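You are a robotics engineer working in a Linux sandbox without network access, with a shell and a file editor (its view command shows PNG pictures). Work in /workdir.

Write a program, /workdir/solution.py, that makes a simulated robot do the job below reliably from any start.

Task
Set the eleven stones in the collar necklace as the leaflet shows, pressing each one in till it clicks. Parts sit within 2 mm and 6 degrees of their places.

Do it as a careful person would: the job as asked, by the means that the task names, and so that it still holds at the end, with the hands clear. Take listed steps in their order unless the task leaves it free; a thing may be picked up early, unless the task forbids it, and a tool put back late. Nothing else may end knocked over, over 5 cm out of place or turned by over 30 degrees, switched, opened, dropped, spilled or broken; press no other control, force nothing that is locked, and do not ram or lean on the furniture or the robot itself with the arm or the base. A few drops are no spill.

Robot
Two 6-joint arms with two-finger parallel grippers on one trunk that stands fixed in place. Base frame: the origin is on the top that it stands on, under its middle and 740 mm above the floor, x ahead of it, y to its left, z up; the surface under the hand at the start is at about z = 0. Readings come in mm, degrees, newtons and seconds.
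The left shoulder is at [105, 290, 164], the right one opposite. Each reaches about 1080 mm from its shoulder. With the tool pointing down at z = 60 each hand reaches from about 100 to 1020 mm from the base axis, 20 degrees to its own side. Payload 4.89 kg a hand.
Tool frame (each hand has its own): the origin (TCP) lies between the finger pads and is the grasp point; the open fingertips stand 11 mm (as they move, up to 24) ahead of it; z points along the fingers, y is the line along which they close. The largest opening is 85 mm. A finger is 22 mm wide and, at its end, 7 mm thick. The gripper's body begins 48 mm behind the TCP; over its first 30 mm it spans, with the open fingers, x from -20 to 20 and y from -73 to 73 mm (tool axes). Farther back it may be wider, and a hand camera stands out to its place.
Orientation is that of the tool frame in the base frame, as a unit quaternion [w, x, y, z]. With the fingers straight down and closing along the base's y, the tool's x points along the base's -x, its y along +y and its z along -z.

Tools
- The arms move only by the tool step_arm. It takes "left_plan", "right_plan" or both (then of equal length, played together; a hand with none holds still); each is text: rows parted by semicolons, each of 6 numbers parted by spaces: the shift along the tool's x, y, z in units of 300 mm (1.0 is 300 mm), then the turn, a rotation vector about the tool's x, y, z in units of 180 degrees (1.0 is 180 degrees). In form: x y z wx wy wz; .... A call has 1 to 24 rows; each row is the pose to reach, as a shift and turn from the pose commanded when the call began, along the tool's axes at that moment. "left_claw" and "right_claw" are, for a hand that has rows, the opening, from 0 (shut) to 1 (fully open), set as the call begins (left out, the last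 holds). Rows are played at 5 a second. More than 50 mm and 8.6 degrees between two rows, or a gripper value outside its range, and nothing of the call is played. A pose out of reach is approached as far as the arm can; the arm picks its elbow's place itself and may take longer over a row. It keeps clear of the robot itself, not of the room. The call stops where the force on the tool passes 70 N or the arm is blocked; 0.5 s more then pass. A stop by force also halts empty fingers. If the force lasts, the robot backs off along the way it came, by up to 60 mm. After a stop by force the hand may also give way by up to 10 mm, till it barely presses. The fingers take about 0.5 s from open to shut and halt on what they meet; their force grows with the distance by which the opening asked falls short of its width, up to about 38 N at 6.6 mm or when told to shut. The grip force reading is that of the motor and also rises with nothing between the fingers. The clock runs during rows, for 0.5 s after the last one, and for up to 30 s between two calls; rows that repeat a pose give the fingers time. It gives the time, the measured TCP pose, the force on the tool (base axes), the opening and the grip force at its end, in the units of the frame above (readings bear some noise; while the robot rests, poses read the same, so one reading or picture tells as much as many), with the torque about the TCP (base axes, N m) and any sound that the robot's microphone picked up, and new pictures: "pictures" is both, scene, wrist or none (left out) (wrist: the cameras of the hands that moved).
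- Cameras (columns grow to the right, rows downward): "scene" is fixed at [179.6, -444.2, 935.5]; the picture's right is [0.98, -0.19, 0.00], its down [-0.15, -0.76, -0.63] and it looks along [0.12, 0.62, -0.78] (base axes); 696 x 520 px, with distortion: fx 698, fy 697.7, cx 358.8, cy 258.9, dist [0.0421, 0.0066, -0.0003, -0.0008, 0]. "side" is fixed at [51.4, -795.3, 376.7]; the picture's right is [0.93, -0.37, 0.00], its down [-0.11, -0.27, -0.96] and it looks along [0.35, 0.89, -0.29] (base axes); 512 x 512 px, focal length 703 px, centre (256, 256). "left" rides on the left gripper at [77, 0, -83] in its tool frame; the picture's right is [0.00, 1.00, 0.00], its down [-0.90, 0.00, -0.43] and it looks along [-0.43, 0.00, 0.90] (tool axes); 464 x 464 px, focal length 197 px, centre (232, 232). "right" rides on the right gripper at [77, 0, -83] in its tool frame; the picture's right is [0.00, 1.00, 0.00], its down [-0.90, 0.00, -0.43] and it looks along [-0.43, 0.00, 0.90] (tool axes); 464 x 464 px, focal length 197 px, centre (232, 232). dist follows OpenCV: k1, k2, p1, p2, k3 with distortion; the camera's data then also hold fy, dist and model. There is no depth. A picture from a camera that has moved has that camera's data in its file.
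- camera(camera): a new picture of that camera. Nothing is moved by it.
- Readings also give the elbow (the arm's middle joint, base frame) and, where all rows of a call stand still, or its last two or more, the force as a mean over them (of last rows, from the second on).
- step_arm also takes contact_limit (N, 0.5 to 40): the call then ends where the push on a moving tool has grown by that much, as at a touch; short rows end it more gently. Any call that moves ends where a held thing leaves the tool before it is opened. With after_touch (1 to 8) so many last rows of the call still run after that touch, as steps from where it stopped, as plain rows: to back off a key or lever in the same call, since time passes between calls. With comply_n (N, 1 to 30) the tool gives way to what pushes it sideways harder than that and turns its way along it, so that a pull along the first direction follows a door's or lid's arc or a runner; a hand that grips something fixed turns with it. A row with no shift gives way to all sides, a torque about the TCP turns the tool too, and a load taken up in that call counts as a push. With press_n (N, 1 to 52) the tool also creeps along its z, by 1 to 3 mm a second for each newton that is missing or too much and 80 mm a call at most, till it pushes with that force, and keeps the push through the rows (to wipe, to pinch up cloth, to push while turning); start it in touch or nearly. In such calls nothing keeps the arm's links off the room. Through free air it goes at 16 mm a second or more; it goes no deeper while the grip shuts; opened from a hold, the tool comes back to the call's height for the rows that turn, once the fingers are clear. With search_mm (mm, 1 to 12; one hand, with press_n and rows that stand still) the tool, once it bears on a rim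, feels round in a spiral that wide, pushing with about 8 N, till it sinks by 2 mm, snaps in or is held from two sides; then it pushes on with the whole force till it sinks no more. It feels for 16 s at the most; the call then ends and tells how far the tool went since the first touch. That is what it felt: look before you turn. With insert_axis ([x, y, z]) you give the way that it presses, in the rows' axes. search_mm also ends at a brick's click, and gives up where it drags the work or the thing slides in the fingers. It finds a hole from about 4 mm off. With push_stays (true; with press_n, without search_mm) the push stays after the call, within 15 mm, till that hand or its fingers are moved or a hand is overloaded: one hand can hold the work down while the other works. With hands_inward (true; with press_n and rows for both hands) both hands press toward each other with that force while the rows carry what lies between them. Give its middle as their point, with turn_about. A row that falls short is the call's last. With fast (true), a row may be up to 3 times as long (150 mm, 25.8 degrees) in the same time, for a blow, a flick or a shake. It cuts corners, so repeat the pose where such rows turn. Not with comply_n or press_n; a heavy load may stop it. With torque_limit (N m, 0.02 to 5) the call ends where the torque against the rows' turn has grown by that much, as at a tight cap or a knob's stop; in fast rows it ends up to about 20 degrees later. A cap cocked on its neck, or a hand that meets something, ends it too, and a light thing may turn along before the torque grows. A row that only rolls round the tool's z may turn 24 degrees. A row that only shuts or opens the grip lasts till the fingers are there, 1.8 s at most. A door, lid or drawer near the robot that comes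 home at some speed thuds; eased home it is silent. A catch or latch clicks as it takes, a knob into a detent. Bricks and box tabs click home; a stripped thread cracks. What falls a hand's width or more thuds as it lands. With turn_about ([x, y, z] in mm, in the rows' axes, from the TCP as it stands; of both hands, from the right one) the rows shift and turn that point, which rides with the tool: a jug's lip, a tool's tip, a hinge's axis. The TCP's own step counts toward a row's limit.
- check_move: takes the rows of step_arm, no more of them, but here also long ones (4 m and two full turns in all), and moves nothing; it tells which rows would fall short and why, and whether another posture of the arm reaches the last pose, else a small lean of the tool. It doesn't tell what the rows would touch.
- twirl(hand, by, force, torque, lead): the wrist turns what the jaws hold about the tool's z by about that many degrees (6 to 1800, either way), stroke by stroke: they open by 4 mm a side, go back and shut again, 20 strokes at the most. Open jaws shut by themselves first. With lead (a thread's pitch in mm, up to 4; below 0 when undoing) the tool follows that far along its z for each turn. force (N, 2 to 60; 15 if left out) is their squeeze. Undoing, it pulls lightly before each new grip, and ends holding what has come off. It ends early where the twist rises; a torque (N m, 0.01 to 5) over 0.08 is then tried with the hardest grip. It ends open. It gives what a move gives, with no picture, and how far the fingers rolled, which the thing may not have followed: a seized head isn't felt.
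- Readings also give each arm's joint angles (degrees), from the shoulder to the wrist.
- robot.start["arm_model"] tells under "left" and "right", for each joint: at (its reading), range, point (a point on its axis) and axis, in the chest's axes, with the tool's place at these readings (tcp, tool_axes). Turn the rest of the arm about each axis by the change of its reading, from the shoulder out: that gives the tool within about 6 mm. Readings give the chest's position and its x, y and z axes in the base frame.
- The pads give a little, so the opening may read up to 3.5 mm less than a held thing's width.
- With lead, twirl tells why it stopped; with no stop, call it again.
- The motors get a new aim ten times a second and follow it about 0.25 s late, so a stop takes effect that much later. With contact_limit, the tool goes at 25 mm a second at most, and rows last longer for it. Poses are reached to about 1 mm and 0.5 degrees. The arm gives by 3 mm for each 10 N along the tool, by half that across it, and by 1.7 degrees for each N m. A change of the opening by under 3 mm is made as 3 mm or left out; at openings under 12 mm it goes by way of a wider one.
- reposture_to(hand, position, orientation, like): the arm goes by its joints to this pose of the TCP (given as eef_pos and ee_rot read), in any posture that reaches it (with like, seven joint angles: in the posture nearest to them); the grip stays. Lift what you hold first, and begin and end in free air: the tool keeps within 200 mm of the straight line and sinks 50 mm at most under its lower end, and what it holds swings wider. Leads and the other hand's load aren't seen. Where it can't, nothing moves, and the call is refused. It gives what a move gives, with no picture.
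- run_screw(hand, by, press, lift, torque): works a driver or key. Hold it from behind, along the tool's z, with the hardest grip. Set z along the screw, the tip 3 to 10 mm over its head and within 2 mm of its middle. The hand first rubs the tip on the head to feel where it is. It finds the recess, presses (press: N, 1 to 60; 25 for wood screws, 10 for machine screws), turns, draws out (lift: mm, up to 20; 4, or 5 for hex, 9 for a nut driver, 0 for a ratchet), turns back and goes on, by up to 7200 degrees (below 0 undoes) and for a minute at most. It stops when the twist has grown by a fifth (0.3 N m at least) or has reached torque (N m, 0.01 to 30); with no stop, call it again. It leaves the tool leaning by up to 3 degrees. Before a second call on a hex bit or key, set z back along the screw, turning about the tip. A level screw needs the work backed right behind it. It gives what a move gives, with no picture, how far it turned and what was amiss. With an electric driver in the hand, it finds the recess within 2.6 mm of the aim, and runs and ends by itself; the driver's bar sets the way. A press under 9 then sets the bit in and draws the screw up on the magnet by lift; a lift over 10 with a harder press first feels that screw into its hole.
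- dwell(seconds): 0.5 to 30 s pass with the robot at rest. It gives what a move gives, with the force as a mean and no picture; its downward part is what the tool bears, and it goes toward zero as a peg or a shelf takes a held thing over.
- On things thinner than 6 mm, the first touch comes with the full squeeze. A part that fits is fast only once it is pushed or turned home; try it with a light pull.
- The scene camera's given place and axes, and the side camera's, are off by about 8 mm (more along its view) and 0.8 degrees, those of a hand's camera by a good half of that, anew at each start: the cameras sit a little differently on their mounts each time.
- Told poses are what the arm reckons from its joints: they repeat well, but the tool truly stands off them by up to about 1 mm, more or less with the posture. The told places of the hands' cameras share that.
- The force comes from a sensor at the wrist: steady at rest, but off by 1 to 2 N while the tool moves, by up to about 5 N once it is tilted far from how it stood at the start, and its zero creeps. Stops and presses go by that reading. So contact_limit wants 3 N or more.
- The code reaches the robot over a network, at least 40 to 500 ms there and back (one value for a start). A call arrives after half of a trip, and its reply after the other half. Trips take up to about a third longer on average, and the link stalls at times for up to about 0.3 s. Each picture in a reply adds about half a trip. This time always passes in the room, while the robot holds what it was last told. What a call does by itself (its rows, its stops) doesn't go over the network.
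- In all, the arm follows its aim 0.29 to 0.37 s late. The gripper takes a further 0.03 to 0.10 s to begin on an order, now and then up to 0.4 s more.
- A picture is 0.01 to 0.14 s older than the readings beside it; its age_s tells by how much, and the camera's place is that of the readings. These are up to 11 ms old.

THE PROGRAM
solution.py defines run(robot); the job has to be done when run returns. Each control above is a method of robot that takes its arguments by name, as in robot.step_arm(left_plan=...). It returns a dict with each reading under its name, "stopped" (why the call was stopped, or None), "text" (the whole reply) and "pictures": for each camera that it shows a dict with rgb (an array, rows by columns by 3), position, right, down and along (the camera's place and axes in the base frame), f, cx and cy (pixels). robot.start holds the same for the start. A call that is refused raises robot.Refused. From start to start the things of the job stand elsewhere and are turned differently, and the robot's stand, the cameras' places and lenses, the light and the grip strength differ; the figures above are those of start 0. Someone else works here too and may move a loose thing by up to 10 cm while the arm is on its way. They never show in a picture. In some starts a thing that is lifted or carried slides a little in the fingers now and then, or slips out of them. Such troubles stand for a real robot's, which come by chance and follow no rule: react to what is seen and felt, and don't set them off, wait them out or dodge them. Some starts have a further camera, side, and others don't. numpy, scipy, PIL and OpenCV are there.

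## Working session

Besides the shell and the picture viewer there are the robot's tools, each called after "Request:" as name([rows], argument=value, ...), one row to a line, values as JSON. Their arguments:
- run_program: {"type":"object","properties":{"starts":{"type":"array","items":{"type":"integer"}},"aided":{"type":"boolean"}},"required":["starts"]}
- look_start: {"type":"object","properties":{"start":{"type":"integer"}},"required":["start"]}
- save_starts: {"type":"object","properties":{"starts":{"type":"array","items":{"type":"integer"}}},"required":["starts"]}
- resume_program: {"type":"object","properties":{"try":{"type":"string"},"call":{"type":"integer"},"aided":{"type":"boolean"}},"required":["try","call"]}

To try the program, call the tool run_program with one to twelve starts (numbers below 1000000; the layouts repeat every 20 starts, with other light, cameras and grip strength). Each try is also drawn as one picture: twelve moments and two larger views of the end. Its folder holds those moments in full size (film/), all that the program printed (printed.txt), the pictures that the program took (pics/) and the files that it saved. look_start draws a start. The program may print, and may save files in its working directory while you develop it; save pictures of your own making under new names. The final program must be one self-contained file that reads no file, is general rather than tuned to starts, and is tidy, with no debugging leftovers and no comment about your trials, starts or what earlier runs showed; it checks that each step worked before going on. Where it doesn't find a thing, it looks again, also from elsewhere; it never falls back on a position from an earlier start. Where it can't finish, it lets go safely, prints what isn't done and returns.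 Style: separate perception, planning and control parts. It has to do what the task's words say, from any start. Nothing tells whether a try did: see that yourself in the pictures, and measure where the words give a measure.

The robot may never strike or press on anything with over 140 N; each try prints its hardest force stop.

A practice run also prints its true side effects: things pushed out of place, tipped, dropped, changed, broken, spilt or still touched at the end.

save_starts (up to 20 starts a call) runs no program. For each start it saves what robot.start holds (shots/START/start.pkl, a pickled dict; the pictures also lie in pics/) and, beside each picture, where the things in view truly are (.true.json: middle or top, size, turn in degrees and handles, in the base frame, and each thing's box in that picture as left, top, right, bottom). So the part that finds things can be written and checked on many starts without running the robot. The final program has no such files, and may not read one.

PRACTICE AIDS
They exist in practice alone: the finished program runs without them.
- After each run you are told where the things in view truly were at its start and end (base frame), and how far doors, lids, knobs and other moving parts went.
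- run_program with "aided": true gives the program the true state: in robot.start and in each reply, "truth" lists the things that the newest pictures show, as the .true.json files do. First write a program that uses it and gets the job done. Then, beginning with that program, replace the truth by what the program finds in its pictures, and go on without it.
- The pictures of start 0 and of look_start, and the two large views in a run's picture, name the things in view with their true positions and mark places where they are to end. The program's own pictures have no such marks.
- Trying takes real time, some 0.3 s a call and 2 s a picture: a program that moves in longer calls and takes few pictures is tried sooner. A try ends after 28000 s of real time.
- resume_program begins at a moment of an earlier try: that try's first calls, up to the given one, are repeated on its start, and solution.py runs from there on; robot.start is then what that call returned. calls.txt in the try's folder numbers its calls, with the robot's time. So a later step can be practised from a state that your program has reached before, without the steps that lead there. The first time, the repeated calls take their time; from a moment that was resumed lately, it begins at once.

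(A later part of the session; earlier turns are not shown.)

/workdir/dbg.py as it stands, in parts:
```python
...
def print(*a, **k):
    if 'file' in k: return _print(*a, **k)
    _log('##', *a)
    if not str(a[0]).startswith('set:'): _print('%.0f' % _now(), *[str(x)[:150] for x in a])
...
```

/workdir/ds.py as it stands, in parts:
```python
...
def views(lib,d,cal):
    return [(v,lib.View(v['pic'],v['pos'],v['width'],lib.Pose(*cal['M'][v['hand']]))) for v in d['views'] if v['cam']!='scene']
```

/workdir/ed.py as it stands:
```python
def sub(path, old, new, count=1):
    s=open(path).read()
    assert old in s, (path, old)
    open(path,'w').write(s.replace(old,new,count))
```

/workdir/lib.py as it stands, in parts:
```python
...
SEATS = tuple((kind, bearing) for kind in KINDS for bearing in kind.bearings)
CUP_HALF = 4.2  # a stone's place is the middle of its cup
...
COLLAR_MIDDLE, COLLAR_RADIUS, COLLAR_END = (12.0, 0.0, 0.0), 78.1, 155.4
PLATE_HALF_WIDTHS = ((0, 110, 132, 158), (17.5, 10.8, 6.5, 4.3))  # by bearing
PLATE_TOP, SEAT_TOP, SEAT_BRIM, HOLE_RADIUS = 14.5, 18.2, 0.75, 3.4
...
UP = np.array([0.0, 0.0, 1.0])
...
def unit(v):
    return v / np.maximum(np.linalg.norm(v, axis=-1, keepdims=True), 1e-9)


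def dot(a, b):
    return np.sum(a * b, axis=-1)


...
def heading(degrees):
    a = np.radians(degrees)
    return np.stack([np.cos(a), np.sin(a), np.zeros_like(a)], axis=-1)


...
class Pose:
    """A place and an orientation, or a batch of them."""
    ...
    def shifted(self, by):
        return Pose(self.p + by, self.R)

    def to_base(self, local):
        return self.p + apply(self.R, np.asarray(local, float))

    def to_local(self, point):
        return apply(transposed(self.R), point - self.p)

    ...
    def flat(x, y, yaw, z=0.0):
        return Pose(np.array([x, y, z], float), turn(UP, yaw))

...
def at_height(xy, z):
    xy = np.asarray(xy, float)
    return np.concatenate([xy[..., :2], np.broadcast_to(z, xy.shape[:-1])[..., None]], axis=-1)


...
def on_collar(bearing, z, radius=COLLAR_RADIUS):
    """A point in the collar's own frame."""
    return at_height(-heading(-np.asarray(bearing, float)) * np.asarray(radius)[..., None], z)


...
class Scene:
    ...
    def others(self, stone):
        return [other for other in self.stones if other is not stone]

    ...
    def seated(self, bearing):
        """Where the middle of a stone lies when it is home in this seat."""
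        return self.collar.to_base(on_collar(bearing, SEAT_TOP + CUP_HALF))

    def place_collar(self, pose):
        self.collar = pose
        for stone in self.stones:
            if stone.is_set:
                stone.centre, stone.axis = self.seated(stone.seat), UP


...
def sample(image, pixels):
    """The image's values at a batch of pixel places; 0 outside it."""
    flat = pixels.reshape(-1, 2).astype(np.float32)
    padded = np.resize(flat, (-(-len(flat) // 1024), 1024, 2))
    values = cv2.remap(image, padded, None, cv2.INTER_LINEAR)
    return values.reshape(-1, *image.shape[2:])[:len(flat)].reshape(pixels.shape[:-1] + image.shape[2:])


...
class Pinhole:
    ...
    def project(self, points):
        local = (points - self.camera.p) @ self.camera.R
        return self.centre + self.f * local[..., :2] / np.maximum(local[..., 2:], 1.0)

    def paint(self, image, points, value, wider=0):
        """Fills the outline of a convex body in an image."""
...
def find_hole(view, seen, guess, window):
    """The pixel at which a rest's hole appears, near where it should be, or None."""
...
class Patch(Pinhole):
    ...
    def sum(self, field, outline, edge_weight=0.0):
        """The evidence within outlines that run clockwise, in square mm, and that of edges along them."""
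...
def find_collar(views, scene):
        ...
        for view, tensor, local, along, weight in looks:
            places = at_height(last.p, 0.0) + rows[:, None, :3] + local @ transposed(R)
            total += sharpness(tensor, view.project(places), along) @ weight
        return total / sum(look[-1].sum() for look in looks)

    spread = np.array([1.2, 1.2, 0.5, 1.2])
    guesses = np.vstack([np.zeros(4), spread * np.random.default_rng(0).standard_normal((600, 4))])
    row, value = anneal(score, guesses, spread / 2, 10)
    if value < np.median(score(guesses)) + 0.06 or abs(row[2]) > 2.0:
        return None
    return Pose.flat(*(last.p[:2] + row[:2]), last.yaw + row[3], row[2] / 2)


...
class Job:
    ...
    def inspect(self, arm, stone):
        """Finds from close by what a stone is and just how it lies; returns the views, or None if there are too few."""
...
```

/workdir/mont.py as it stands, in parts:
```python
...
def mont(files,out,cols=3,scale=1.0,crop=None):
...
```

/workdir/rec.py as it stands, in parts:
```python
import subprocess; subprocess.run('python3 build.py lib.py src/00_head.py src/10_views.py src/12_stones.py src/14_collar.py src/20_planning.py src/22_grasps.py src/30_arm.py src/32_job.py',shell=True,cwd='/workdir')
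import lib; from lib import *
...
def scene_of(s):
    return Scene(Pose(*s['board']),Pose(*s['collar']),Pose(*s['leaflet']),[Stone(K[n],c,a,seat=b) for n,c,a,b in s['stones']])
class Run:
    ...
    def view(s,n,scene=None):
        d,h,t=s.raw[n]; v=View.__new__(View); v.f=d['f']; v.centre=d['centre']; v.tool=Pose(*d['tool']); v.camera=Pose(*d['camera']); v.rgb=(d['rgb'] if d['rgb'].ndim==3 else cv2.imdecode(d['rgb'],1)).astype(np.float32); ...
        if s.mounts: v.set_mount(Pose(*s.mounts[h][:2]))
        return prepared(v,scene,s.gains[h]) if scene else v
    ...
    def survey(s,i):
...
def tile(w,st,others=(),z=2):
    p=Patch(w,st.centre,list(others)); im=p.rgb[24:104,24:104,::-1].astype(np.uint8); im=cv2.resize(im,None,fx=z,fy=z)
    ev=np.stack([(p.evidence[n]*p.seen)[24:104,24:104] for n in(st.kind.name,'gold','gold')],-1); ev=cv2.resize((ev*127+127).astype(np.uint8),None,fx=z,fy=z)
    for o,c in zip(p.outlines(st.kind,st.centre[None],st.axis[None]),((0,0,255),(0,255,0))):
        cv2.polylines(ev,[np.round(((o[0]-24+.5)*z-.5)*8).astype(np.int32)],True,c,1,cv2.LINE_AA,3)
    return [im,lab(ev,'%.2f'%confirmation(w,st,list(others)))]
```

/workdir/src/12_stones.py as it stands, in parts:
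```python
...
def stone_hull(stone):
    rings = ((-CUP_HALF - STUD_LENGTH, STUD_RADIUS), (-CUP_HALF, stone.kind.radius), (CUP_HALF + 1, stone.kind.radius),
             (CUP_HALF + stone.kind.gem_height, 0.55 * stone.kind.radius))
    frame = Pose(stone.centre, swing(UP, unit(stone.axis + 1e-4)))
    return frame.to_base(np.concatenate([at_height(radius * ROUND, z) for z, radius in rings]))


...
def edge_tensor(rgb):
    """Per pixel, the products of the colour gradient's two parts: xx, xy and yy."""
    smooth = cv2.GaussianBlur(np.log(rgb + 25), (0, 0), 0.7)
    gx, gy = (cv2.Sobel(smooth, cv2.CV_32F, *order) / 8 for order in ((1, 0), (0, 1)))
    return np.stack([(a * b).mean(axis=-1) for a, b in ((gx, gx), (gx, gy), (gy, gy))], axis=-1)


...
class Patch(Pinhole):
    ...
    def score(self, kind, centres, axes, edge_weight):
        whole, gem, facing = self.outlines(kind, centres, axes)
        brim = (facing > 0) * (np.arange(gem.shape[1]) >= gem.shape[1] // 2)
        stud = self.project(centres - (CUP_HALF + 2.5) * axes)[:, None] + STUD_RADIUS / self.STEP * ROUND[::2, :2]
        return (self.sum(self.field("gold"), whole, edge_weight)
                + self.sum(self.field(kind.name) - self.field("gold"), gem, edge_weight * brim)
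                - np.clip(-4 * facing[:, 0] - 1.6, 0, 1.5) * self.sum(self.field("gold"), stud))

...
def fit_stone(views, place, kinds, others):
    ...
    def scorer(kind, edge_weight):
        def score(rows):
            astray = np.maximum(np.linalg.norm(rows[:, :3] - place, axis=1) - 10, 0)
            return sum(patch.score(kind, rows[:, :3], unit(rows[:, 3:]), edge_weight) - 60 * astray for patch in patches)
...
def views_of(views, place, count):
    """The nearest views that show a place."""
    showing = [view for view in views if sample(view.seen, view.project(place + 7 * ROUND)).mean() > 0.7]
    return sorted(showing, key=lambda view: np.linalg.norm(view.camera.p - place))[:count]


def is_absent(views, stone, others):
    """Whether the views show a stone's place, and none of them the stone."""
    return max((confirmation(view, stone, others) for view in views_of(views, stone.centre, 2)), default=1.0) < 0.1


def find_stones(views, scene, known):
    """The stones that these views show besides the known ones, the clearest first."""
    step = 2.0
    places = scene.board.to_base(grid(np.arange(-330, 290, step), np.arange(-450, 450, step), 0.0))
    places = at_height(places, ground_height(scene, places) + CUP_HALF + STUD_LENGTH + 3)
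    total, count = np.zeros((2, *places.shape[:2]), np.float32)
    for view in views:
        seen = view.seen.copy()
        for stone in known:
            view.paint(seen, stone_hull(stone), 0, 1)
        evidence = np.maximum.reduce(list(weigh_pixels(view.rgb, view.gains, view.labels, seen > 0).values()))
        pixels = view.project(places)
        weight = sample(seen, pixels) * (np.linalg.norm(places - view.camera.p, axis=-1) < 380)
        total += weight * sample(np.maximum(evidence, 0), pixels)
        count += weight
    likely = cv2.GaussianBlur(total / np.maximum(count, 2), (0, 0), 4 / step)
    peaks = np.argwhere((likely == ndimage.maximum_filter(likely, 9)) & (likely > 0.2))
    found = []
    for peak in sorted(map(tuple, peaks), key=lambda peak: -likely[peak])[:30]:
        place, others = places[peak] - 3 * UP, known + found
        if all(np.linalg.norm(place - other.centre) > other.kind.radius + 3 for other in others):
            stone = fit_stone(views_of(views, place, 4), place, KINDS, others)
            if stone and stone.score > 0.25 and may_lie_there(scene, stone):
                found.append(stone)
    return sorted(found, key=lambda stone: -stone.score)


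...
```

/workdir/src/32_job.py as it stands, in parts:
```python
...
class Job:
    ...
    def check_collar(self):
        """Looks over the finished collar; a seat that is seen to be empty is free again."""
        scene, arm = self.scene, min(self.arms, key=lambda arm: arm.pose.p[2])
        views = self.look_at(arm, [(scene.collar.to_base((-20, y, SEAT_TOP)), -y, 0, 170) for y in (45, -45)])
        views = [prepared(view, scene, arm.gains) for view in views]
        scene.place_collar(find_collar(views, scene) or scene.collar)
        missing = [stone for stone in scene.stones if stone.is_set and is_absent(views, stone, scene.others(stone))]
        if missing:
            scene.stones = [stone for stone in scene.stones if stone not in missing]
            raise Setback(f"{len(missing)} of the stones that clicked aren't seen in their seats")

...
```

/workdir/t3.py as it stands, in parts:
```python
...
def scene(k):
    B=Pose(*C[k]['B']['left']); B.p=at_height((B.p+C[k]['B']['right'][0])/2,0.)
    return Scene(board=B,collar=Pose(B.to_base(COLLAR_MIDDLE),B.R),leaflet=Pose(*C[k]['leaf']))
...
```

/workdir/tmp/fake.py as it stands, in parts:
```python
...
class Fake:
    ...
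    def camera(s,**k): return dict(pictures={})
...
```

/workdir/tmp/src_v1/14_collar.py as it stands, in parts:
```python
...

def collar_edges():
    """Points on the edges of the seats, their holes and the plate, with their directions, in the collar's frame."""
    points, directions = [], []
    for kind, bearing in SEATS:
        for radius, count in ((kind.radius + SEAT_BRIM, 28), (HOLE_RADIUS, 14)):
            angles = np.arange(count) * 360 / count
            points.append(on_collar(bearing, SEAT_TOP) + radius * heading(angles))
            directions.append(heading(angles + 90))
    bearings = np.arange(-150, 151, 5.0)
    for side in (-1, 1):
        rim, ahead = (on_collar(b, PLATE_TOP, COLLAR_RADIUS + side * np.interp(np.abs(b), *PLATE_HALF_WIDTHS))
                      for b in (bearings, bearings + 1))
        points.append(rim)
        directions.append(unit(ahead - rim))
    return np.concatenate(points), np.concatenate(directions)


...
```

Request:
run_program(starts=[14,3,15,16,37,18,19], aided=true)

```text
start 14: the program ran to its end; ended at 611 s after 240 calls; force stops 0; side effects: none; picture: runs/014_start14/film.png
truly, at the start (base frame, mm): carnelian stone middle [228.0, 78.0, 13.0], turned 58.0 degrees; turquoise stone middle [438.0, -327.0, 12.0], turned -104.0 degrees; turquoise stone middle [208.0, -164.0, 9.0], turned -150.0 degrees; moonstone stone middle [387.0, -171.0, 20.0], turned 12.0 degrees; moonstone stone middle [520.0, -282.0, 11.0], turned 87.0 degrees; lapis stone middle [469.0, -227.0, 20.0], turned 162.0 degrees; lapis stone middle [282.0, 212.0, 8.0], turned -162.0 degrees; amber stone middle [255.0, -14.0, 20.0], turned -177.0 degrees; amber stone middle [444.0, 43.0, 20.0], turned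 86.0 degrees; jade stone middle [308.0, -194.0, 20.0], turned -37.0 degrees; jade stone middle [440.0, 232.0, 8.0], turned 79.0 degrees; collar necklace leaflet middle [613.0, -21.0, 133.0], turned -91.0 degrees; setting board middle [355.0, -65.0, 10.0], turned -90.0 degrees; collar necklace middle [357.0, -65.0, 16.0], turned -90.0 degrees
truly, at the end (base frame, mm): carnelian stone middle [290.0, -66.0, 23.0], turned 150.0 degrees; turquoise stone middle [298.0, -32.0, 23.0], turned 60.0 degrees; turquoise stone middle [297.0, -100.0, 23.0], turned -130.0 degrees; moonstone stone middle [317.0, -125.0, 23.0], turned 72.0 degrees; moonstone stone middle [317.0, -7.0, 23.0], turned 55.0 degrees; lapis stone middle [343.0, 8.0, 22.0], turned 132.0 degrees; lapis stone middle [342.0, -140.0, 22.0], turned 87.0 degrees; amber stone middle [370.0, -144.0, 22.0], turned -16.0 degrees; amber stone middle [371.0, 12.0, 22.0], turned 146.0 degrees; jade stone middle [396.0, 6.0, 22.0], turned 28.0 degrees; jade stone middle [395.0, -139.0, 22.0], turned 9.0 degrees
611 all eleven stones are set
t 611 calls 240 views 80 turns 3 cpu 34

start 3: the program ran to its end; ended at 469 s after 222 calls; force stops 0; side effects: none; picture: runs/014_start3/film.png
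truly, at the start (base frame, mm): carnelian stone middle [284.0, 55.0, 23.0], turned -80.0 degrees; turquoise stone middle [366.0, -61.0, 21.0], turned 171.0 degrees; turquoise stone middle [452.0, 140.0, 21.0], turned 80.0 degrees; moonstone stone middle [274.0, -6.0, 20.0], turned 33.0 degrees; moonstone stone middle [312.0, 152.0, 20.0], turned -29.0 degrees; lapis stone middle [447.0, -152.0, 20.0], turned -43.0 degrees; lapis stone middle [258.0, 122.0, 20.0], turned -171.0 degrees; amber stone middle [411.0, 341.0, 8.0], turned -166.0 degrees; amber stone middle [261.0, -90.0, 20.0], turned -41.0 degrees; jade stone middle [422.0, -72.0, 20.0], turned -54.0 degrees; jade stone middle [212.0, -43.0, 8.0], turned 18.0 degrees; collar necklace leaflet middle [604.0, -26.0, 133.0], turned -92.0 degrees; setting board middle [355.0, 35.0, 10.0], turned -90.0 degrees
truly, at the end (base frame, mm): carnelian stone middle [290.0, 33.0, 23.0], turned -167.0 degrees; turquoise stone middle [299.0, -1.0, 23.0], turned -145.0 degrees; turquoise stone middle [297.0, 67.0, 23.0], turned 72.0 degrees; moonstone stone middle [319.0, -26.0, 23.0], turned 84.0 degrees; moonstone stone middle [316.0, 92.0, 23.0], turned -68.0 degrees; lapis stone middle [345.0, -40.0, 22.0], turned -52.0 degrees; lapis stone middle [341.0, 108.0, 22.0], turned 178.0 degrees; amber stone middle [372.0, -43.0, 22.0], turned 176.0 degrees; amber stone middle [369.0, 112.0, 22.0], turned 29.0 degrees; jade stone middle [394.0, 108.0, 22.0], turned -54.0 degrees; jade stone middle [398.0, -38.0, 22.0], turned 38.0 degrees; collar necklace leaflet middle [604.0, -26.0, 133.0], turned -92.0 degrees
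469 all eleven stones are set
t 469 calls 222 views 73 turns 1 cpu 22

start 15: the program ran to its end; ended at 497 s after 223 calls; force stops 0; side effects: none; picture: runs/014_start15/film.png
truly, at the start (base frame, mm): carnelian stone middle [321.0, -76.0, 21.0], turned -139.0 degrees; turquoise stone middle [448.0, -61.0, 21.0], turned -44.0 degrees; turquoise stone middle [400.0, 164.0, 21.0], turned -90.0 degrees; moonstone stone middle [381.0, 130.0, 20.0], turned 143.0 degrees; moonstone stone middle [186.0, -138.0, 8.0], turned 121.0 degrees; lapis stone middle [189.0, -91.0, 8.0], turned 101.0 degrees; lapis stone middle [204.0, 173.0, 8.0], turned -92.0 degrees; amber stone middle [213.0, 226.0, 8.0], turned -154.0 degrees; amber stone middle [482.0, -298.0, 8.0], turned -36.0 degrees; jade stone middle [239.0, 103.0, 20.0], turned 71.0 degrees; jade stone middle [238.0, 318.0, 8.0], turned -20.0 degrees; collar necklace leaflet middle [612.0, -18.0, 133.0], turned -93.0 degrees; window handle middle [779.0, -294.0, 587.0], turned to 0.0 degrees (shut 0.0, open 90.0); setting board middle [355.0, 35.0, 10.0], turned -90.0 degrees; collar necklace middle [357.0, 35.0, 16.0], turned -90.0 degrees
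truly, at the end (base frame, mm): carnelian stone middle [290.0, 33.0, 23.0], turned -168.0 degrees; turquoise stone middle [298.0, -1.0, 23.0], turned -34.0 degrees; turquoise stone middle [297.0, 67.0, 23.0], turned -105.0 degrees; moonstone stone middle [316.0, 93.0, 23.0], turned 88.0 degrees; moonstone stone middle [318.0, -26.0, 23.0], turned 151.0 degrees; lapis stone middle [344.0, -40.0, 22.0], turned 131.0 degrees; lapis stone middle [342.0, 107.0, 22.0], turned -142.0 degrees; amber stone middle [369.0, 112.0, 22.0], turned -145.0 degrees; amber stone middle [371.0, -44.0, 22.0], turned 37.0 degrees; jade stone middle [396.0, -39.0, 22.0], turned 82.0 degrees; jade stone middle [395.0, 107.0, 22.0], turned -170.0 degrees; window handle middle [779.0, -294.0, 587.0], turned to 0.0 degrees (shut 0.0, open 90.0)
truly, parts that move: window handle turns from 0 (shut) to 90 (open) degrees: 0 at the start, 0 to 0 on the way, 0 at the end
497 all eleven stones are set
t 497 calls 223 views 73 turns 2 cpu 27

start 16: the program ran to its end; ended at 724 s after 304 calls; force stops 0; side effects: none; picture: runs/014_start16/film.png
truly, at the start (base frame, mm): carnelian stone middle [301.0, 205.0, 9.0], turned -180.0 degrees; turquoise stone middle [255.0, -165.0, 21.0], turned -142.0 degrees; turquoise stone middle [416.0, -156.0, 21.0], turned 166.0 degrees; moonstone stone middle [379.0, 42.0, 20.0], turned -90.0 degrees; moonstone stone middle [204.0, -300.0, 8.0], turned 14.0 degrees; lapis stone middle [216.0, -212.0, 8.0], turned -143.0 degrees; lapis stone middle [249.0, 131.0, 20.0], turned 57.0 degrees; amber stone middle [271.0, 245.0, 8.0], turned 163.0 degrees; amber stone middle [221.0, 81.0, 8.0], turned 35.0 degrees; jade stone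 middle [352.0, -337.0, 8.0], turned 65.0 degrees; jade stone middle [367.0, 215.0, 8.0], turned -12.0 degrees; collar necklace leaflet middle [611.0, -84.0, 133.0], turned -88.0 degrees; setting board middle [355.0, -65.0, 10.0], turned -90.0 degrees; collar necklace middle [357.0, -65.0, 16.0], turned -90.0 degrees
truly, at the end (base frame, mm): carnelian stone middle [290.0, -65.0, 23.0], turned 129.0 degrees; turquoise stone middle [298.0, -31.0, 23.0], turned -113.0 degrees; turquoise stone middle [297.0, -99.0, 23.0], turned 115.0 degrees; moonstone stone middle [317.0, -124.0, 23.0], turned 6.0 degrees; moonstone stone middle [318.0, -6.0, 23.0], turned 173.0 degrees; lapis stone middle [343.0, -139.0, 22.0], turned -154.0 degrees; lapis stone middle [344.0, 9.0, 22.0], turned 76.0 degrees; amber stone middle [371.0, 13.0, 22.0], turned 79.0 degrees; amber stone middle [370.0, -143.0, 22.0], turned 34.0 degrees; jade stone middle [396.0, 7.0, 22.0], turned 145.0 degrees; jade stone middle [395.0, -138.0, 22.0], turned -62.0 degrees; collar necklace leaflet middle [611.0, -84.0, 133.0], turned -88.0 degrees
170 the left arm was stopped: stopped in row 5 (left hand): the held thing left the tool; the commanded pose is now the measured one
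523 the left arm was stopped: stopped in row 10 (left hand): the held thing left the tool; the commanded pose is now the measured one
724 all eleven stones are set
t 724 calls 304 views 117 turns 4 cpu 58

start 37: the program ran to its end; ended at 1326 s after 482 calls; force stops 0; side effects: none; picture: runs/014_start37/film.png
truly, at the start (base frame, mm): carnelian stone middle [414.0, 249.0, 9.0], turned -55.0 degrees; turquoise stone middle [409.0, -358.0, 9.0], turned 35.0 degrees; turquoise stone middle [222.0, -31.0, 9.0], turned -94.0 degrees; moonstone stone middle [434.0, -224.0, 21.0], turned -151.0 degrees; moonstone stone middle [366.0, -167.0, 20.0], turned 56.0 degrees; lapis stone middle [221.0, -243.0, 8.0], turned 119.0 degrees; lapis stone middle [241.0, 203.0, 8.0], turned 7.0 degrees; amber stone middle [320.0, 205.0, 9.0], turned -180.0 degrees; amber stone middle [277.0, -87.0, 22.0], turned 22.0 degrees; jade stone middle [288.0, -370.0, 8.0], turned 75.0 degrees; jade stone middle [219.0, -91.0, 8.0], turned -9.0 degrees; collar necklace leaflet middle [610.0, -3.0, 133.0], turned -95.0 degrees; setting board middle [355.0, -65.0, 10.0], turned -90.0 degrees; collar necklace middle [357.0, -65.0, 16.0], turned -90.0 degrees
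truly, at the end (base frame, mm): carnelian stone middle [290.0, -67.0, 23.0], turned -133.0 degrees; turquoise stone middle [298.0, -101.0, 23.0], turned 140.0 degrees; turquoise stone middle [297.0, -33.0, 23.0], turned 158.0 degrees; moonstone stone middle [315.0, -7.0, 23.0], turned -112.0 degrees; moonstone stone middle [319.0, -126.0, 23.0], turned 117.0 degrees; lapis stone middle [345.0, -140.0, 22.0], turned 99.0 degrees; lapis stone middle [341.0, 8.0, 22.0], turned -62.0 degrees; amber stone middle [372.0, -143.0, 22.0], turned 104.0 degrees; amber stone middle [368.0, 13.0, 22.0], turned -87.0 degrees; jade stone middle [393.0, 8.0, 22.0], turned -146.0 degrees; jade stone middle [398.0, -137.0, 22.0], turned 22.0 degrees
205 the turquoise isn't where it was
617 1 of the stones that clicked aren't seen in their seats
663 the next moonstone isn't found
715 the collar isn't found
764 the collar isn't found
814 the collar isn't found
862 the next moonstone isn't found
912 the next moonstone isn't found
966 the next moonstone isn't found
1017 the next moonstone isn't found
1068 the next moonstone isn't found
1118 the next moonstone isn't found
1167 the next moonstone isn't found
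1216 the next moonstone isn't found
1268 the next moonstone isn't found
1320 the next moonstone isn't found
1326 not set: moonstone
t 1326 calls 482 views 294 turns 2 cpu 97

start 18: the program ran to its end; ended at 492 s after 216 calls; force stops 0; side effects: none; picture: runs/014_start18/film.png
truly, at the start (base frame, mm): carnelian stone middle [394.0, 212.0, 9.0], turned 84.0 degrees; turquoise stone middle [405.0, -336.0, 9.0], turned -129.0 degrees; turquoise stone middle [439.0, 115.0, 21.0], turned 102.0 degrees; moonstone stone middle [206.0, -152.0, 8.0], turned -52.0 degrees; moonstone stone middle [426.0, 44.0, 20.0], turned -152.0 degrees; lapis stone middle [241.0, -316.0, 20.0], turned 2.0 degrees; lapis stone middle [170.0, 59.0, 8.0], turned 115.0 degrees; amber stone middle [226.0, 165.0, 8.0], turned 58.0 degrees; amber stone middle [296.0, 60.0, 20.0], turned 100.0 degrees; jade stone middle [245.0, -173.0, 20.0], turned 38.0 degrees; jade stone middle [236.0, 20.0, 20.0], turned -170.0 degrees; collar necklace leaflet middle [590.0, -60.0, 133.0], turned -90.0 degrees; collar necklace middle [357.0, -65.0, 16.0], turned -90.0 degrees; setting board middle [355.0, -65.0, 10.0], turned -90.0 degrees
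truly, at the end (base frame, mm): carnelian stone middle [290.0, -66.0, 23.0], turned 34.0 degrees; turquoise stone middle [298.0, -32.0, 23.0], turned -149.0 degrees; turquoise stone middle [298.0, -100.0, 23.0], turned 42.0 degrees; moonstone stone middle [317.0, -125.0, 23.0], turned 38.0 degrees; moonstone stone middle [317.0, -7.0, 23.0], turned 176.0 degrees; lapis stone middle [343.0, -140.0, 22.0], turned 133.0 degrees; lapis stone middle [343.0, 8.0, 22.0], turned 116.0 degrees; amber stone middle [370.0, 12.0, 22.0], turned 41.0 degrees; amber stone middle [371.0, -144.0, 22.0], turned -7.0 degrees; jade stone middle [396.0, 7.0, 22.0], turned 88.0 degrees; jade stone middle [396.0, -138.0, 22.0], turned 170.0 degrees; collar necklace leaflet middle [590.0, -60.0, 133.0], turned -90.0 degrees
492 all eleven stones are set
t 492 calls 216 views 68 turns 2 cpu 26

start 19: the program ran to its end; ended at 506 s after 222 calls; force stops 0; side effects: none; picture: runs/014_start19/film.png
truly, at the start (base frame, mm): carnelian stone middle [197.0, 60.0, 9.0], turned 168.0 degrees; turquoise stone middle [400.0, -376.0, 9.0], turned 20.0 degrees; turquoise stone middle [300.0, 56.0, 21.0], turned -15.0 degrees; moonstone stone middle [448.0, 257.0, 8.0], turned 82.0 degrees; moonstone stone middle [258.0, 54.0, 20.0], turned -114.0 degrees; lapis stone middle [462.0, -310.0, 20.0], turned 38.0 degrees; lapis stone middle [243.0, -121.0, 20.0], turned 78.0 degrees; amber stone middle [264.0, 219.0, 8.0], turned -45.0 degrees; amber stone middle [461.0, 34.0, 20.0], turned 173.0 degrees; jade stone middle [348.0, -179.0, 20.0], turned -33.0 degrees; jade stone middle [387.0, 217.0, 8.0], turned 164.0 degrees; collar necklace leaflet middle [611.0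, -79.0, 133.0], turned -93.0 degrees; setting board middle [355.0, -65.0, 10.0], turned -90.0 degrees; collar necklace middle [357.0, -65.0, 16.0], turned -90.0 degrees
truly, at the end (base frame, mm): carnelian stone middle [290.0, -65.0, 23.0], turned -152.0 degrees; turquoise stone middle [298.0, -99.0, 23.0], turned -9.0 degrees; turquoise stone middle [298.0, -31.0, 23.0], turned -35.0 degrees; moonstone stone middle [317.0, -124.0, 23.0], turned 101.0 degrees; moonstone stone middle [317.0, -5.0, 23.0], turned -124.0 degrees; lapis stone middle [343.0, 9.0, 22.0], turned 138.0 degrees; lapis stone middle [343.0, -139.0, 22.0], turned 108.0 degrees; amber stone middle [371.0, 13.0, 22.0], turned -146.0 degrees; amber stone middle [370.0, -143.0, 22.0], turned 133.0 degrees; jade stone middle [396.0, 8.0, 22.0], turned 17.0 degrees; jade stone middle [396.0, -138.0, 22.0], turned 39.0 degrees; collar necklace leaflet middle [611.0, -79.0, 133.0], turned -93.0 degrees
506 all eleven stones are set
t 506 calls 222 views 71 turns 2 cpu 29
```

```bash
cd /workdir && grep -h -A1 " final" runs/014_*/log.txt | cut -c1-260; cat > a7.py <<'EOF'
from rec import *
import sys
ims=[];big=[]
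for f in sorted(sum([glob.glob(f'runs/{a}_*/data.pkl') for a in sys.argv[1:]],[])):
    R=Run(f.split('/')[1])
    for r in R.rec:
        if r[0]=='look_at' and len(r[1])==2 and all(s[3] is not None for s in r[2]['stones']):
            sc=scene_of(r[2]); V=[R.view(n,sc) for n in r[1]]
            for s in sc.stones:
                if s.kind.name=='moonstone':
                    for v in V: ims+=tile(v,s,sc.others(s),1.5)
            big+=[v.rgb[...,::-1].astype(np.uint8) for v in V]
            break
mont(ims,'tmp/m.png',8,1); mont(big[-4:],'tmp/m2.png',2,1)
EOF
python3 a7.py 014
```

```text
 607.6 final [array([0.5, 0.3, 0.9, 0.8, 0.7, 0.8, 0.6, 0.6, 0. , 0.4, 0.2]), array([0.2, 0.7, 0.7, 0.8, 0.8, 0.7, 0.5, 0. , 0.6, 0.4, 0.6])]
 607.6 collar None
--
 493.5 final [array([0.7, 0.5, 0.7, 0.8, 0.1, 0.7, 0.6, 0. , 0.7, 0.4, 0.6]), array([0.6, 0.2, 0.8, 0.7, 0.5, 0.7, 0.7, 0.6, 0.3, 0.6, 0.5])]
 493.5 collar None
--
 720.5 final [array([ 0.8,  0.9,  0.9,  0.6,  0.3,  0.7, -0. ,  0.7,  0.8,  0.6,  0.6]), array([ 0.9,  0.8,  0.7,  0.2,  0.6, -0. ,  0.8,  0.9,  0.8,  0.7,  0.6])]
 720.5 collar (array([-0.1, -0.6, -0.6]), np.float64(-1.5))
--
 488.2 final [array([0.8, 0.3, 0.6, 0.8, 0.8, 0.8, 0. , 0.8, 0.6, 0.6, 0.7]), array([0.8, 0.6, 0.4, 0.8, 0.8, 0.8, 0.7, 0.8, 0.6, 0.7, 0. ])]
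 488.2 collar (array([-0.2, -0.1, -0.8]), np.float64(1.2))
--
 502.4 final [array([0.1, 0.5, 0.3, 0.6, 1.1, 0. , 0.6, 0.7, 0.7, 0.4, 0.7]), array([0.5, 0.6, 0.1, 0.6, 0.8, 0.4, 0.6, 0.6, 0.6, 0.4, 0. ])]
 502.4 collar (array([-0.3,  1. , -1. ]), np.float64(-0.5))
--
 465.4 final [array([ 0.4,  0.2,  0.4,  0.4,  0.7,  0.7,  0.7,  0.7,  0.5, -0. ,  0.4]), array([0.3, 0.5, 0.5, 0.5, 0.3, 0.8, 0.9, 0.8, 0.5, 0.8, 0.6])]
 465.4 collar (array([ 0.5, -0. , -0.5]), np.float64(-0.8))
--
 617.2 final [array([0.6, 0.7, 0.4, 0.4, 0.7, 0.5, 0.2, 0.5, 0. , 0.4, 0.5]), array([0.7, 0.7, 0.3, 0.1, 0.6, 0.5, 0.4, 0.3, 0.6, 0.5, 0.3])]
 617.2 collar (array([ 0.5, -0.5, -0.8]), np.float64(2.9))
```

View /workdir/tmp/m.png

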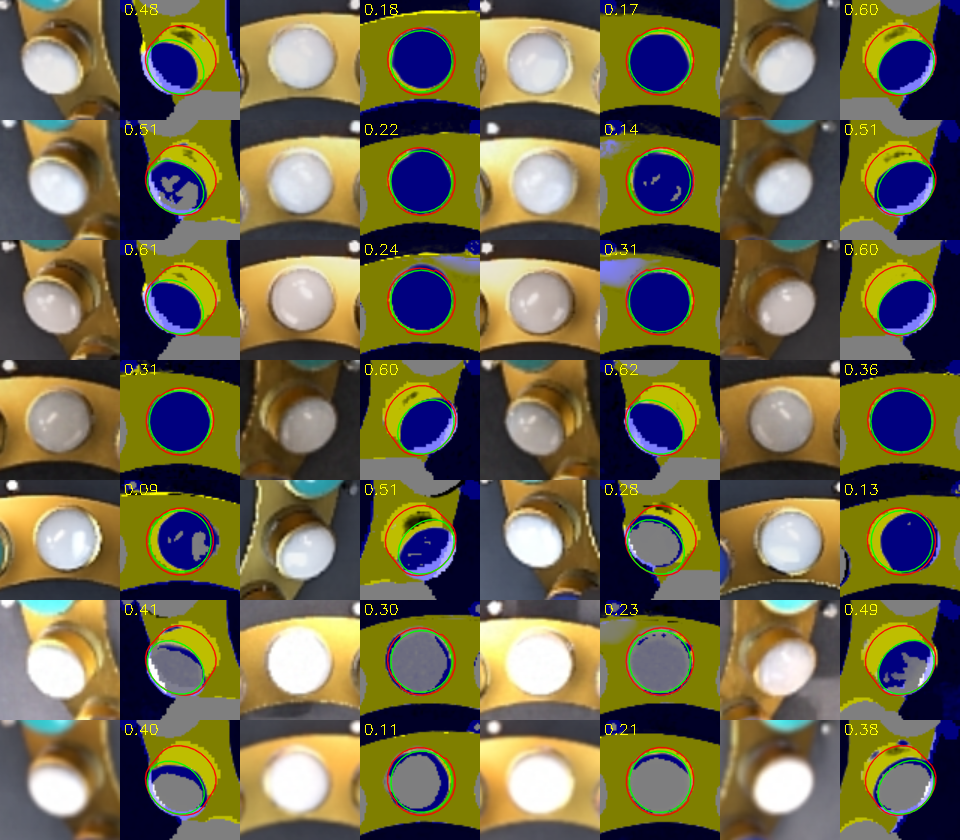

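View /workdir/tmp/m2.png

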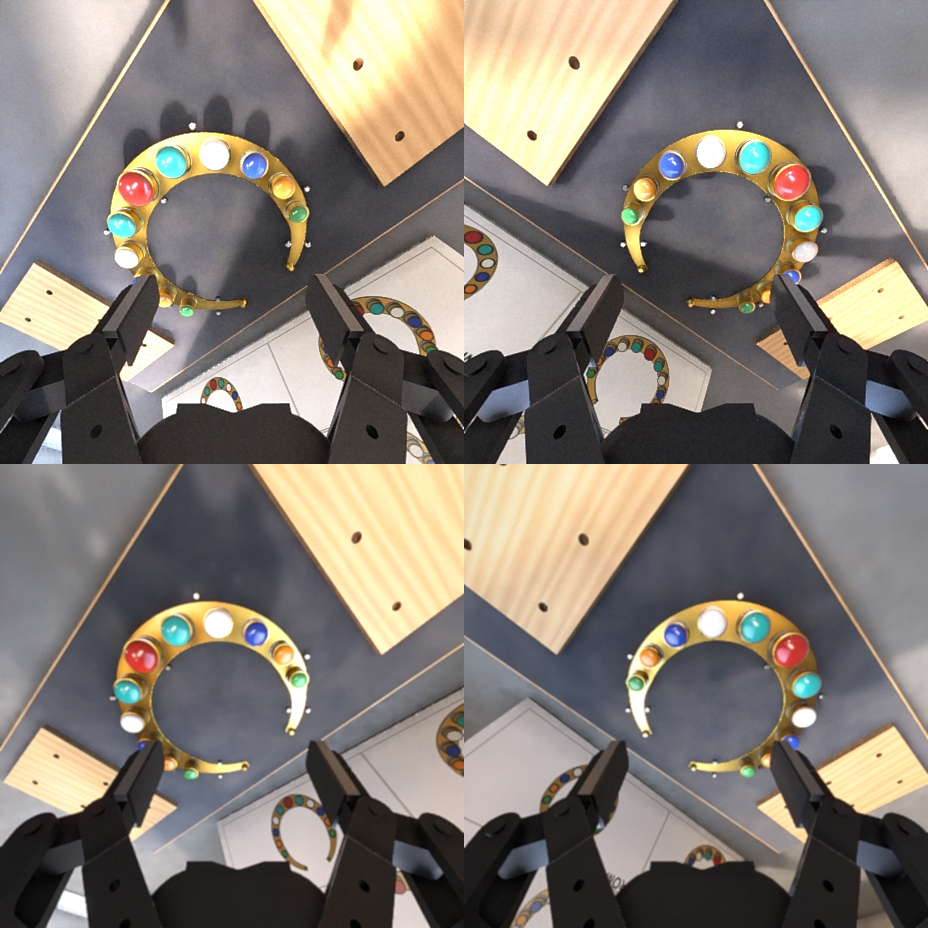

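```bash
cd /workdir && cp src/14_collar.py tmp/14_old.py && python3 - <<'EOF'
from ed import sub
p='src/14_collar.py'
s=open(p).read()
a=s.index('def collar_edges'); b=s.index('    def score(rows)')
s=s[:a]+'''def circle(middle, radius, count):
    """Rows of a point on a level circle and the circle's direction there."""
    angles = np.arange(count) * 360 / count
    return np.hstack([middle + radius * heading(angles), heading(angles + 90)])


def shown_edges(view, scene):
    """Rows of a point and a direction, in the collar's frame, on its edges and its gems' as far as a view shows them."""
    def unhidden(edges, stones):
        seen = view.seen.copy()
        for stone in stones:
            view.paint(seen, stone_hull(stone), 0, 3)
        pixels = view.project(scene.collar.to_base(edges[:, :3]))
        return edges[sample(cv2.erode(seen, np.ones((7, 7))), pixels) > 0.99]

    parts = [circle(on_collar(bearing, SEAT_TOP), radius, count) for kind, bearing in SEATS
             for radius, count in ((kind.radius + SEAT_BRIM, 28), (HOLE_RADIUS, 14))]
    bearings = np.arange(-150, 151, 5.0)
    for side in (-1, 1):
        rim, ahead = (on_collar(b, PLATE_TOP, COLLAR_RADIUS + side * np.interp(np.abs(b), *PLATE_HALF_WIDTHS))
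                      for b in (bearings, bearings + 1))
        parts.append(np.hstack([rim, unit(ahead - rim)]))
    shown = [unhidden(np.vstack(parts), scene.stones)]
    for stone in scene.stones:
        if stone.is_set:
            brim = circle(on_collar(stone.seat, SEAT_TOP + 2 * CUP_HALF), stone.kind.gem_radius, 20)
            toward = unit(scene.collar.to_local(view.camera.p) - brim[:, :3])
            shown.append(unhidden(brim[dot(np.cross(brim[:, 3:], UP), toward) > -0.3], scene.loose))
    return np.vstack(shown)


def find_collar(views, scene):
    """The collar's pose near where it last was, with its height halfway to what these views reckon; or None."""
    last, looks = scene.collar, []
    for view in views:
        points, directions = np.hsplit(shown_edges(view, scene), 2)
        if len(points) > 40:
            places = last.to_base(points)
            along = unit(view.project(last.to_base(points + 0.1 * directions)) - view.project(places))
            weight = np.linalg.norm(places - view.camera.p, axis=1) ** -2.0
            looks.append((view, edge_tensor(view.rgb), points, along, weight))
    if not looks:
        return None

'''+s[b:]+'''

def is_empty(views, scene, seat):
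    """Whether the hole of a seat shows in any of these views."""
    hole = scene.collar.to_base(on_collar(seat, SEAT_TOP))
    return any(find_hole(view, view.seen, hole, 2.5) is not None for view in views_of(views, hole, 3))
'''
open(p,'w').write(s)
p='src/12_stones.py'
s=open(p).read(); a=s.index('def is_absent'); b=s.index('def find_stones'); open(p,'w').write(s[:a]+s[b:])
p='src/32_job.py'
sub(p,'''        scene.place_collar(find_collar(views, scene) or scene.collar)
        missing = [stone for stone in scene.stones if stone.is_set and is_absent(views, stone, scene.others(stone))]
''','''        missing = [stone for stone in scene.stones if stone.is_set and is_empty(views, scene, stone.seat)]
''')
EOF
cat > a8.py <<'EOF'
from rec import *
import sys,collections
ns=dict(vars(lib)); exec(open('tmp/14_old.py').read(),ns); old=ns['find_collar']
def truth(sc,T):
    P=[];Q=[]
    for s in sc.stones:
        if s.is_set:
            t=min(T,key=lambda t:np.linalg.norm(t['centre']-s.centre))
            if np.linalg.norm(t['centre']-s.centre)<6: P.append(on_collar(s.seat,0)[:2]); Q.append(t['centre'][:2])
    if len(P)<4: return None
    P,Q=np.array(P),np.array(Q)
    q=optimize.least_squares(lambda q:(Pose.flat(*q).to_base(at_height(P,0.))[:,:2]-Q).ravel(),[*sc.collar.p[:2],sc.collar.yaw]).x
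    return Pose.flat(*q)
res=collections.defaultdict(list); E=collections.defaultdict(list); rng=np.random.default_rng(0)
for f in sorted(sum([glob.glob(f'runs/{a}_*/data.pkl') for a in sys.argv[1:]],[])):
    R=Run(f.split('/')[1]); k=0
    for r in R.rec:
        if r[0]=='hold': sc=scene_of(r[4]); N=[r[1]]; tag='hold'
        elif r[0]=='look_at' and k<12: sc=scene_of(r[2]); N=r[1]; tag='round%d'%min(len(N),3); k+=1
        else: continue
        V=[R.view(n,sc) for n in N]
        if tag!='hold' and k>2:
            for kind,b in SEATS:
                st=any(s.seat==b for s in sc.stones)
                if st or all(np.linalg.norm(s.centre-sc.seated(b))>25 for s in sc.loose): E[kind.name,st].append(is_empty(V,sc,b))
        T=[t for t in V[-1].truth or [] if 'stone' in t['name']]
        C=T and truth(sc,T)
        if not C: continue
        c=V[0].tool.p
        if tag=='hold':
            free=[b for _,b in SEATS if all(s.seat!=b for s in sc.stones)]; b=min(free,key=lambda b:np.linalg.norm(sc.seated(b)-c))
            if np.linalg.norm((sc.seated(b)-c)[:2])>20: continue
        else: b=111.1
        sc.place_collar(Pose.flat(*(C.p[:2]+rng.normal(0,.8,2)),C.yaw+rng.normal(0,.6)))
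        for nm,fn in(('old',old),('new',find_collar)):
            q=fn(V,sc)
            res[tag,nm].append((np.nan,np.nan) if q is None else (np.linalg.norm((q.to_base(on_collar(b,0))-C.to_base(on_collar(b,0)))[:2]),abs(q.yaw-C.yaw)))
np.set_printoptions(precision=2)
for k in sorted(res): a=np.array(res[k]); print(k,len(a),'none',np.isnan(a[:,0]).sum(),np.nanpercentile(a[:,0],[50,90,100]),np.nanpercentile(a[:,1],[50,90,100]))
for k in sorted(E): print(k,len(E[k]),np.mean(E[k]).round(2))
EOF
time python3 a8.py 014 012
```

```text
('hold', 'new') 112 none 3 [0.52 1.15 1.5 ] [0.16 0.32 0.61]
('hold', 'old') 112 none 3 [0.59 1.31 4.07] [0.21 0.44 2.59]
('round2', 'new') 7 none 1 [0.54 0.98 1.36] [0.18 0.28 0.35]
('round2', 'old') 7 none 1 [1.5  2.5  2.79] [1.   1.42 1.62]
('round3', 'new') 9 none 3 [0.79 1.02 1.23] [0.04 0.11 0.12]
('round3', 'old') 9 none 1 [0.81 1.17 1.2 ] [0.1  0.49 0.77]
('amber', False) 12 1.0
('amber', True) 28 0.0
('carnelian', True) 20 0.0
('jade', False) 12 0.75
('jade', True) 28 0.0
('lapis', False) 8 0.75
('lapis', True) 32 0.0
('moonstone', False) 15 0.47
('moonstone', True) 25 0.0
('turquoise', False) 2 1.0
('turquoise', True) 38 0.0
real	0m18.686s
user	0m18.299s
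sys	0m0.812s
```

```bash
cd /workdir && cat > a9.py <<'EOF'
from rec import *
import sys,collections,inspect
src=inspect.getsource(lib.find_collar).replace("    if value <","    return value,np.median(score(guesses)),row[2]\n    if value <")
ns=dict(vars(lib)); exec(src,ns); fc=ns['find_collar']
res=collections.defaultdict(list); rng=np.random.default_rng(0)
for f in sorted(sum([glob.glob(f'runs/{a}_*/data.pkl') for a in sys.argv[1:]],[])):
    R=Run(f.split('/')[1]); k=0
    for r in R.rec:
        if r[0]=='hold': sc=scene_of(r[4]); N=[r[1]]; tag='hold'
        elif r[0]=='survey' and k<4: sc,V=R.survey(k); N=[v.n for v in V]; tag='survey'; k+=1
        else: continue
        V=[R.view(n,sc) for n in N]
        if tag=='hold' and min(np.linalg.norm((sc.seated(b)-V[0].tool.p)[:2]) for _,b in SEATS)>15: continue
        q=fc(V,sc)
        if q: res[tag,'true'].append((q[0]-q[1],q[0]/q[1],q[0],q[2]))
        if q and (q[0]-q[1]<0.065 or abs(q[2])>1.7): print(R.name,tag,N[-1],sum(s.is_set for s in sc.stones),np.round(q,3).tolist())
        sc.place_collar(sc.collar.shifted(heading(rng.uniform(0,360))*rng.uniform(12,60)))
        q=fc(V,sc)
        if q: res[tag,'off'].append((q[0]-q[1],q[0]/q[1],q[0],q[2]))
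np.set_printoptions(precision=3)
for k in sorted(res): a=np.array(res[k]); print(k,len(a),'\n',np.percentile(a,[0,5,50,95,100],axis=0).T)
EOF
time python3 a9.py 014 012
```

```text
012_start11 hold 65 10 [0.62, 0.482, -2.538]
012_start5 hold 41 5 [0.484, 0.374, -2.286]
012_start6 hold 70 8 [0.505, 0.407, -2.061]
012_start7 hold 74 10 [0.586, 0.482, -2.194]
012_start8 hold 22 1 [0.609, 0.417, -1.827]
014_start15 hold 62 8 [0.58, 0.458, -1.931]
014_start37 hold 21 1 [0.464, 0.337, -1.702]
014_start37 hold 58 3 [0.492, 0.374, -1.916]
014_start37 survey 111 10 [0.508, 0.449, -1.772]
014_start37 survey 167 10 [0.514, 0.454, -1.907]
('hold', 'off') 186 
 [[ 0.012  0.017  0.038  0.079  0.123]
 [ 1.077  1.118  1.27   1.589  2.016]
 [ 0.063  0.107  0.186  0.282  0.396]
 [-2.921 -1.866 -0.094  1.483  2.584]]
('hold', 'true') 186 
 [[ 0.075  0.093  0.141  0.198  0.247]
 [ 1.174  1.215  1.334  1.472  2.024]
 [ 0.416  0.465  0.572  0.637  0.674]
 [-2.538 -1.665 -0.864  0.165  0.858]]
('survey', 'off') 29 
 [[ 0.007  0.011  0.025  0.067  0.078]
 [ 1.055  1.087  1.217  1.34   1.356]
 [ 0.101  0.11   0.186  0.284  0.312]
 [-2.694 -1.883 -0.202  0.88   1.217]]
('survey', 'true') 29 
 [[ 0.059  0.069  0.121  0.147  0.152]
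 [ 1.131  1.151  1.279  1.326  1.33 ]
 [ 0.508  0.514  0.549  0.624  0.637]
 [-1.907 -1.552 -0.484 -0.205 -0.122]]
real	1m6.958s
user	1m6.322s
sys	0m2.134s
```

```bash
cd /workdir && cat > a10.py <<'EOF'
import re,glob,sys,numpy as np
rows=[]
for f in sorted(sum([glob.glob(f'runs/{a}_*/log.txt') for a in sys.argv[1:]],[])):
    z=0;L=open(f).read().split('\n')
    for i,l in enumerate(L):
        m=re.search(r'collar \(array\(\[(.*?)\]',l)
        if m: z=float(m.group(1).split(',')[2])
        if ' home ' in l:
            j=i-1
            while 'lim 4.0' not in L[j]: j-=1
            e=[float(v) for v in re.search(r'err \[(.*?)\]',L[j]).group(1).split()]
            srch=any('None 17' in x for x in L[j:i])
            presses=[re.search(r'lim (\S+)',x).group(1) for x in L[j+1:i]]
            rows.append((z,e[2]-5,srch))
            if srch or e[2]-5>3.2 or len(presses)>2 or 'True' not in l: print(f[5:-8],l[:40],z,round(e[2]-5,1),presses)
a=np.array(rows); ok=a[:,1]<4; A=a[ok]
print(len(a),'searches',a[:,2].sum(),'short',A[:,1].mean(),A[:,1].std(),'uncorrected',(A[:,1]+A[:,0]).mean(),(A[:,1]+A[:,0]).std(),'slope on z/2',np.polyfit(A[:,0],A[:,1]+A[:,0],1))
print(np.percentile(A[:,1]+A[:,0],[0,5,50,95,100]))
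EOF
python3 a10.py 011 012 014
```

```text
011_start0  245.4 home True [-1.4 -0.4  1.7] tool a -0.9 3.3 ['None']
011_start0  469.2 home True [ 1.9 -2.5  1. ] tool a -1.2 3.3 ['None']
011_start9  396.4 home True [-0.6 -2.4  1.9] tool a -0.8 4.1 ['None']
011_start9  587.9 home True [-1.  -0.5  2. ] tool a -1.1 6.3 ['None']
011_start9  782.6 home True [ 0.7 -1.9  2.1] tool a -1.3 3.6 ['None']
012_start12  135.0 home True [-1.8  2.   2.2] tool a -0.4 3.6 ['None', '17.0']
012_start2  407.8 home True [-1.7 -1.5  2.1] tool a 0.1 4.3 ['None', '17.0']
012_start3  409.1 home True [0.2 2.3 8.6] tool axes -0.3 5.3 ['None']
012_start5  530.2 home True [-0.2  0.1  0.8] tool a 0.1 4.6 ['None']
012_start7  562.5 home True [-0.   1.1  1.8] tool a -0.9 3.4 ['17.0']
012_start8   99.7 home True [-0.1  0.1  0.2] tool a -0.7 4.1 ['None']
014_start14  598.5 home True [-1.  -1.8 -0.1] tool a -0.5 3.7 ['None']
014_start15   79.1 home True [-1.6 -0.9  0.5] tool a -0.3 3.5 ['None']
014_start15  423.0 home True [-1.7 -2.2  2.1] tool a -0.9 4.3 ['None']
014_start15  451.9 home True [-0.5 -1.8  0.4] tool a -0.9 4.7 ['None']
014_start19  348.7 home True [-1.  -0.8  0.9] tool a -0.3 4.4 ['None']
014_start19  492.8 home True [-2.9  0.5  0.7] tool a -0.7 3.7 ['None']
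242 searches 11.0 short 1.839914163090129 0.6310247755121319 uncorrected 1.3974248927038628 0.6514376802318445 slope on z/2 [0.6007563  1.66325311]
[0.2 0.5 1.3 2.5 3.2]
```

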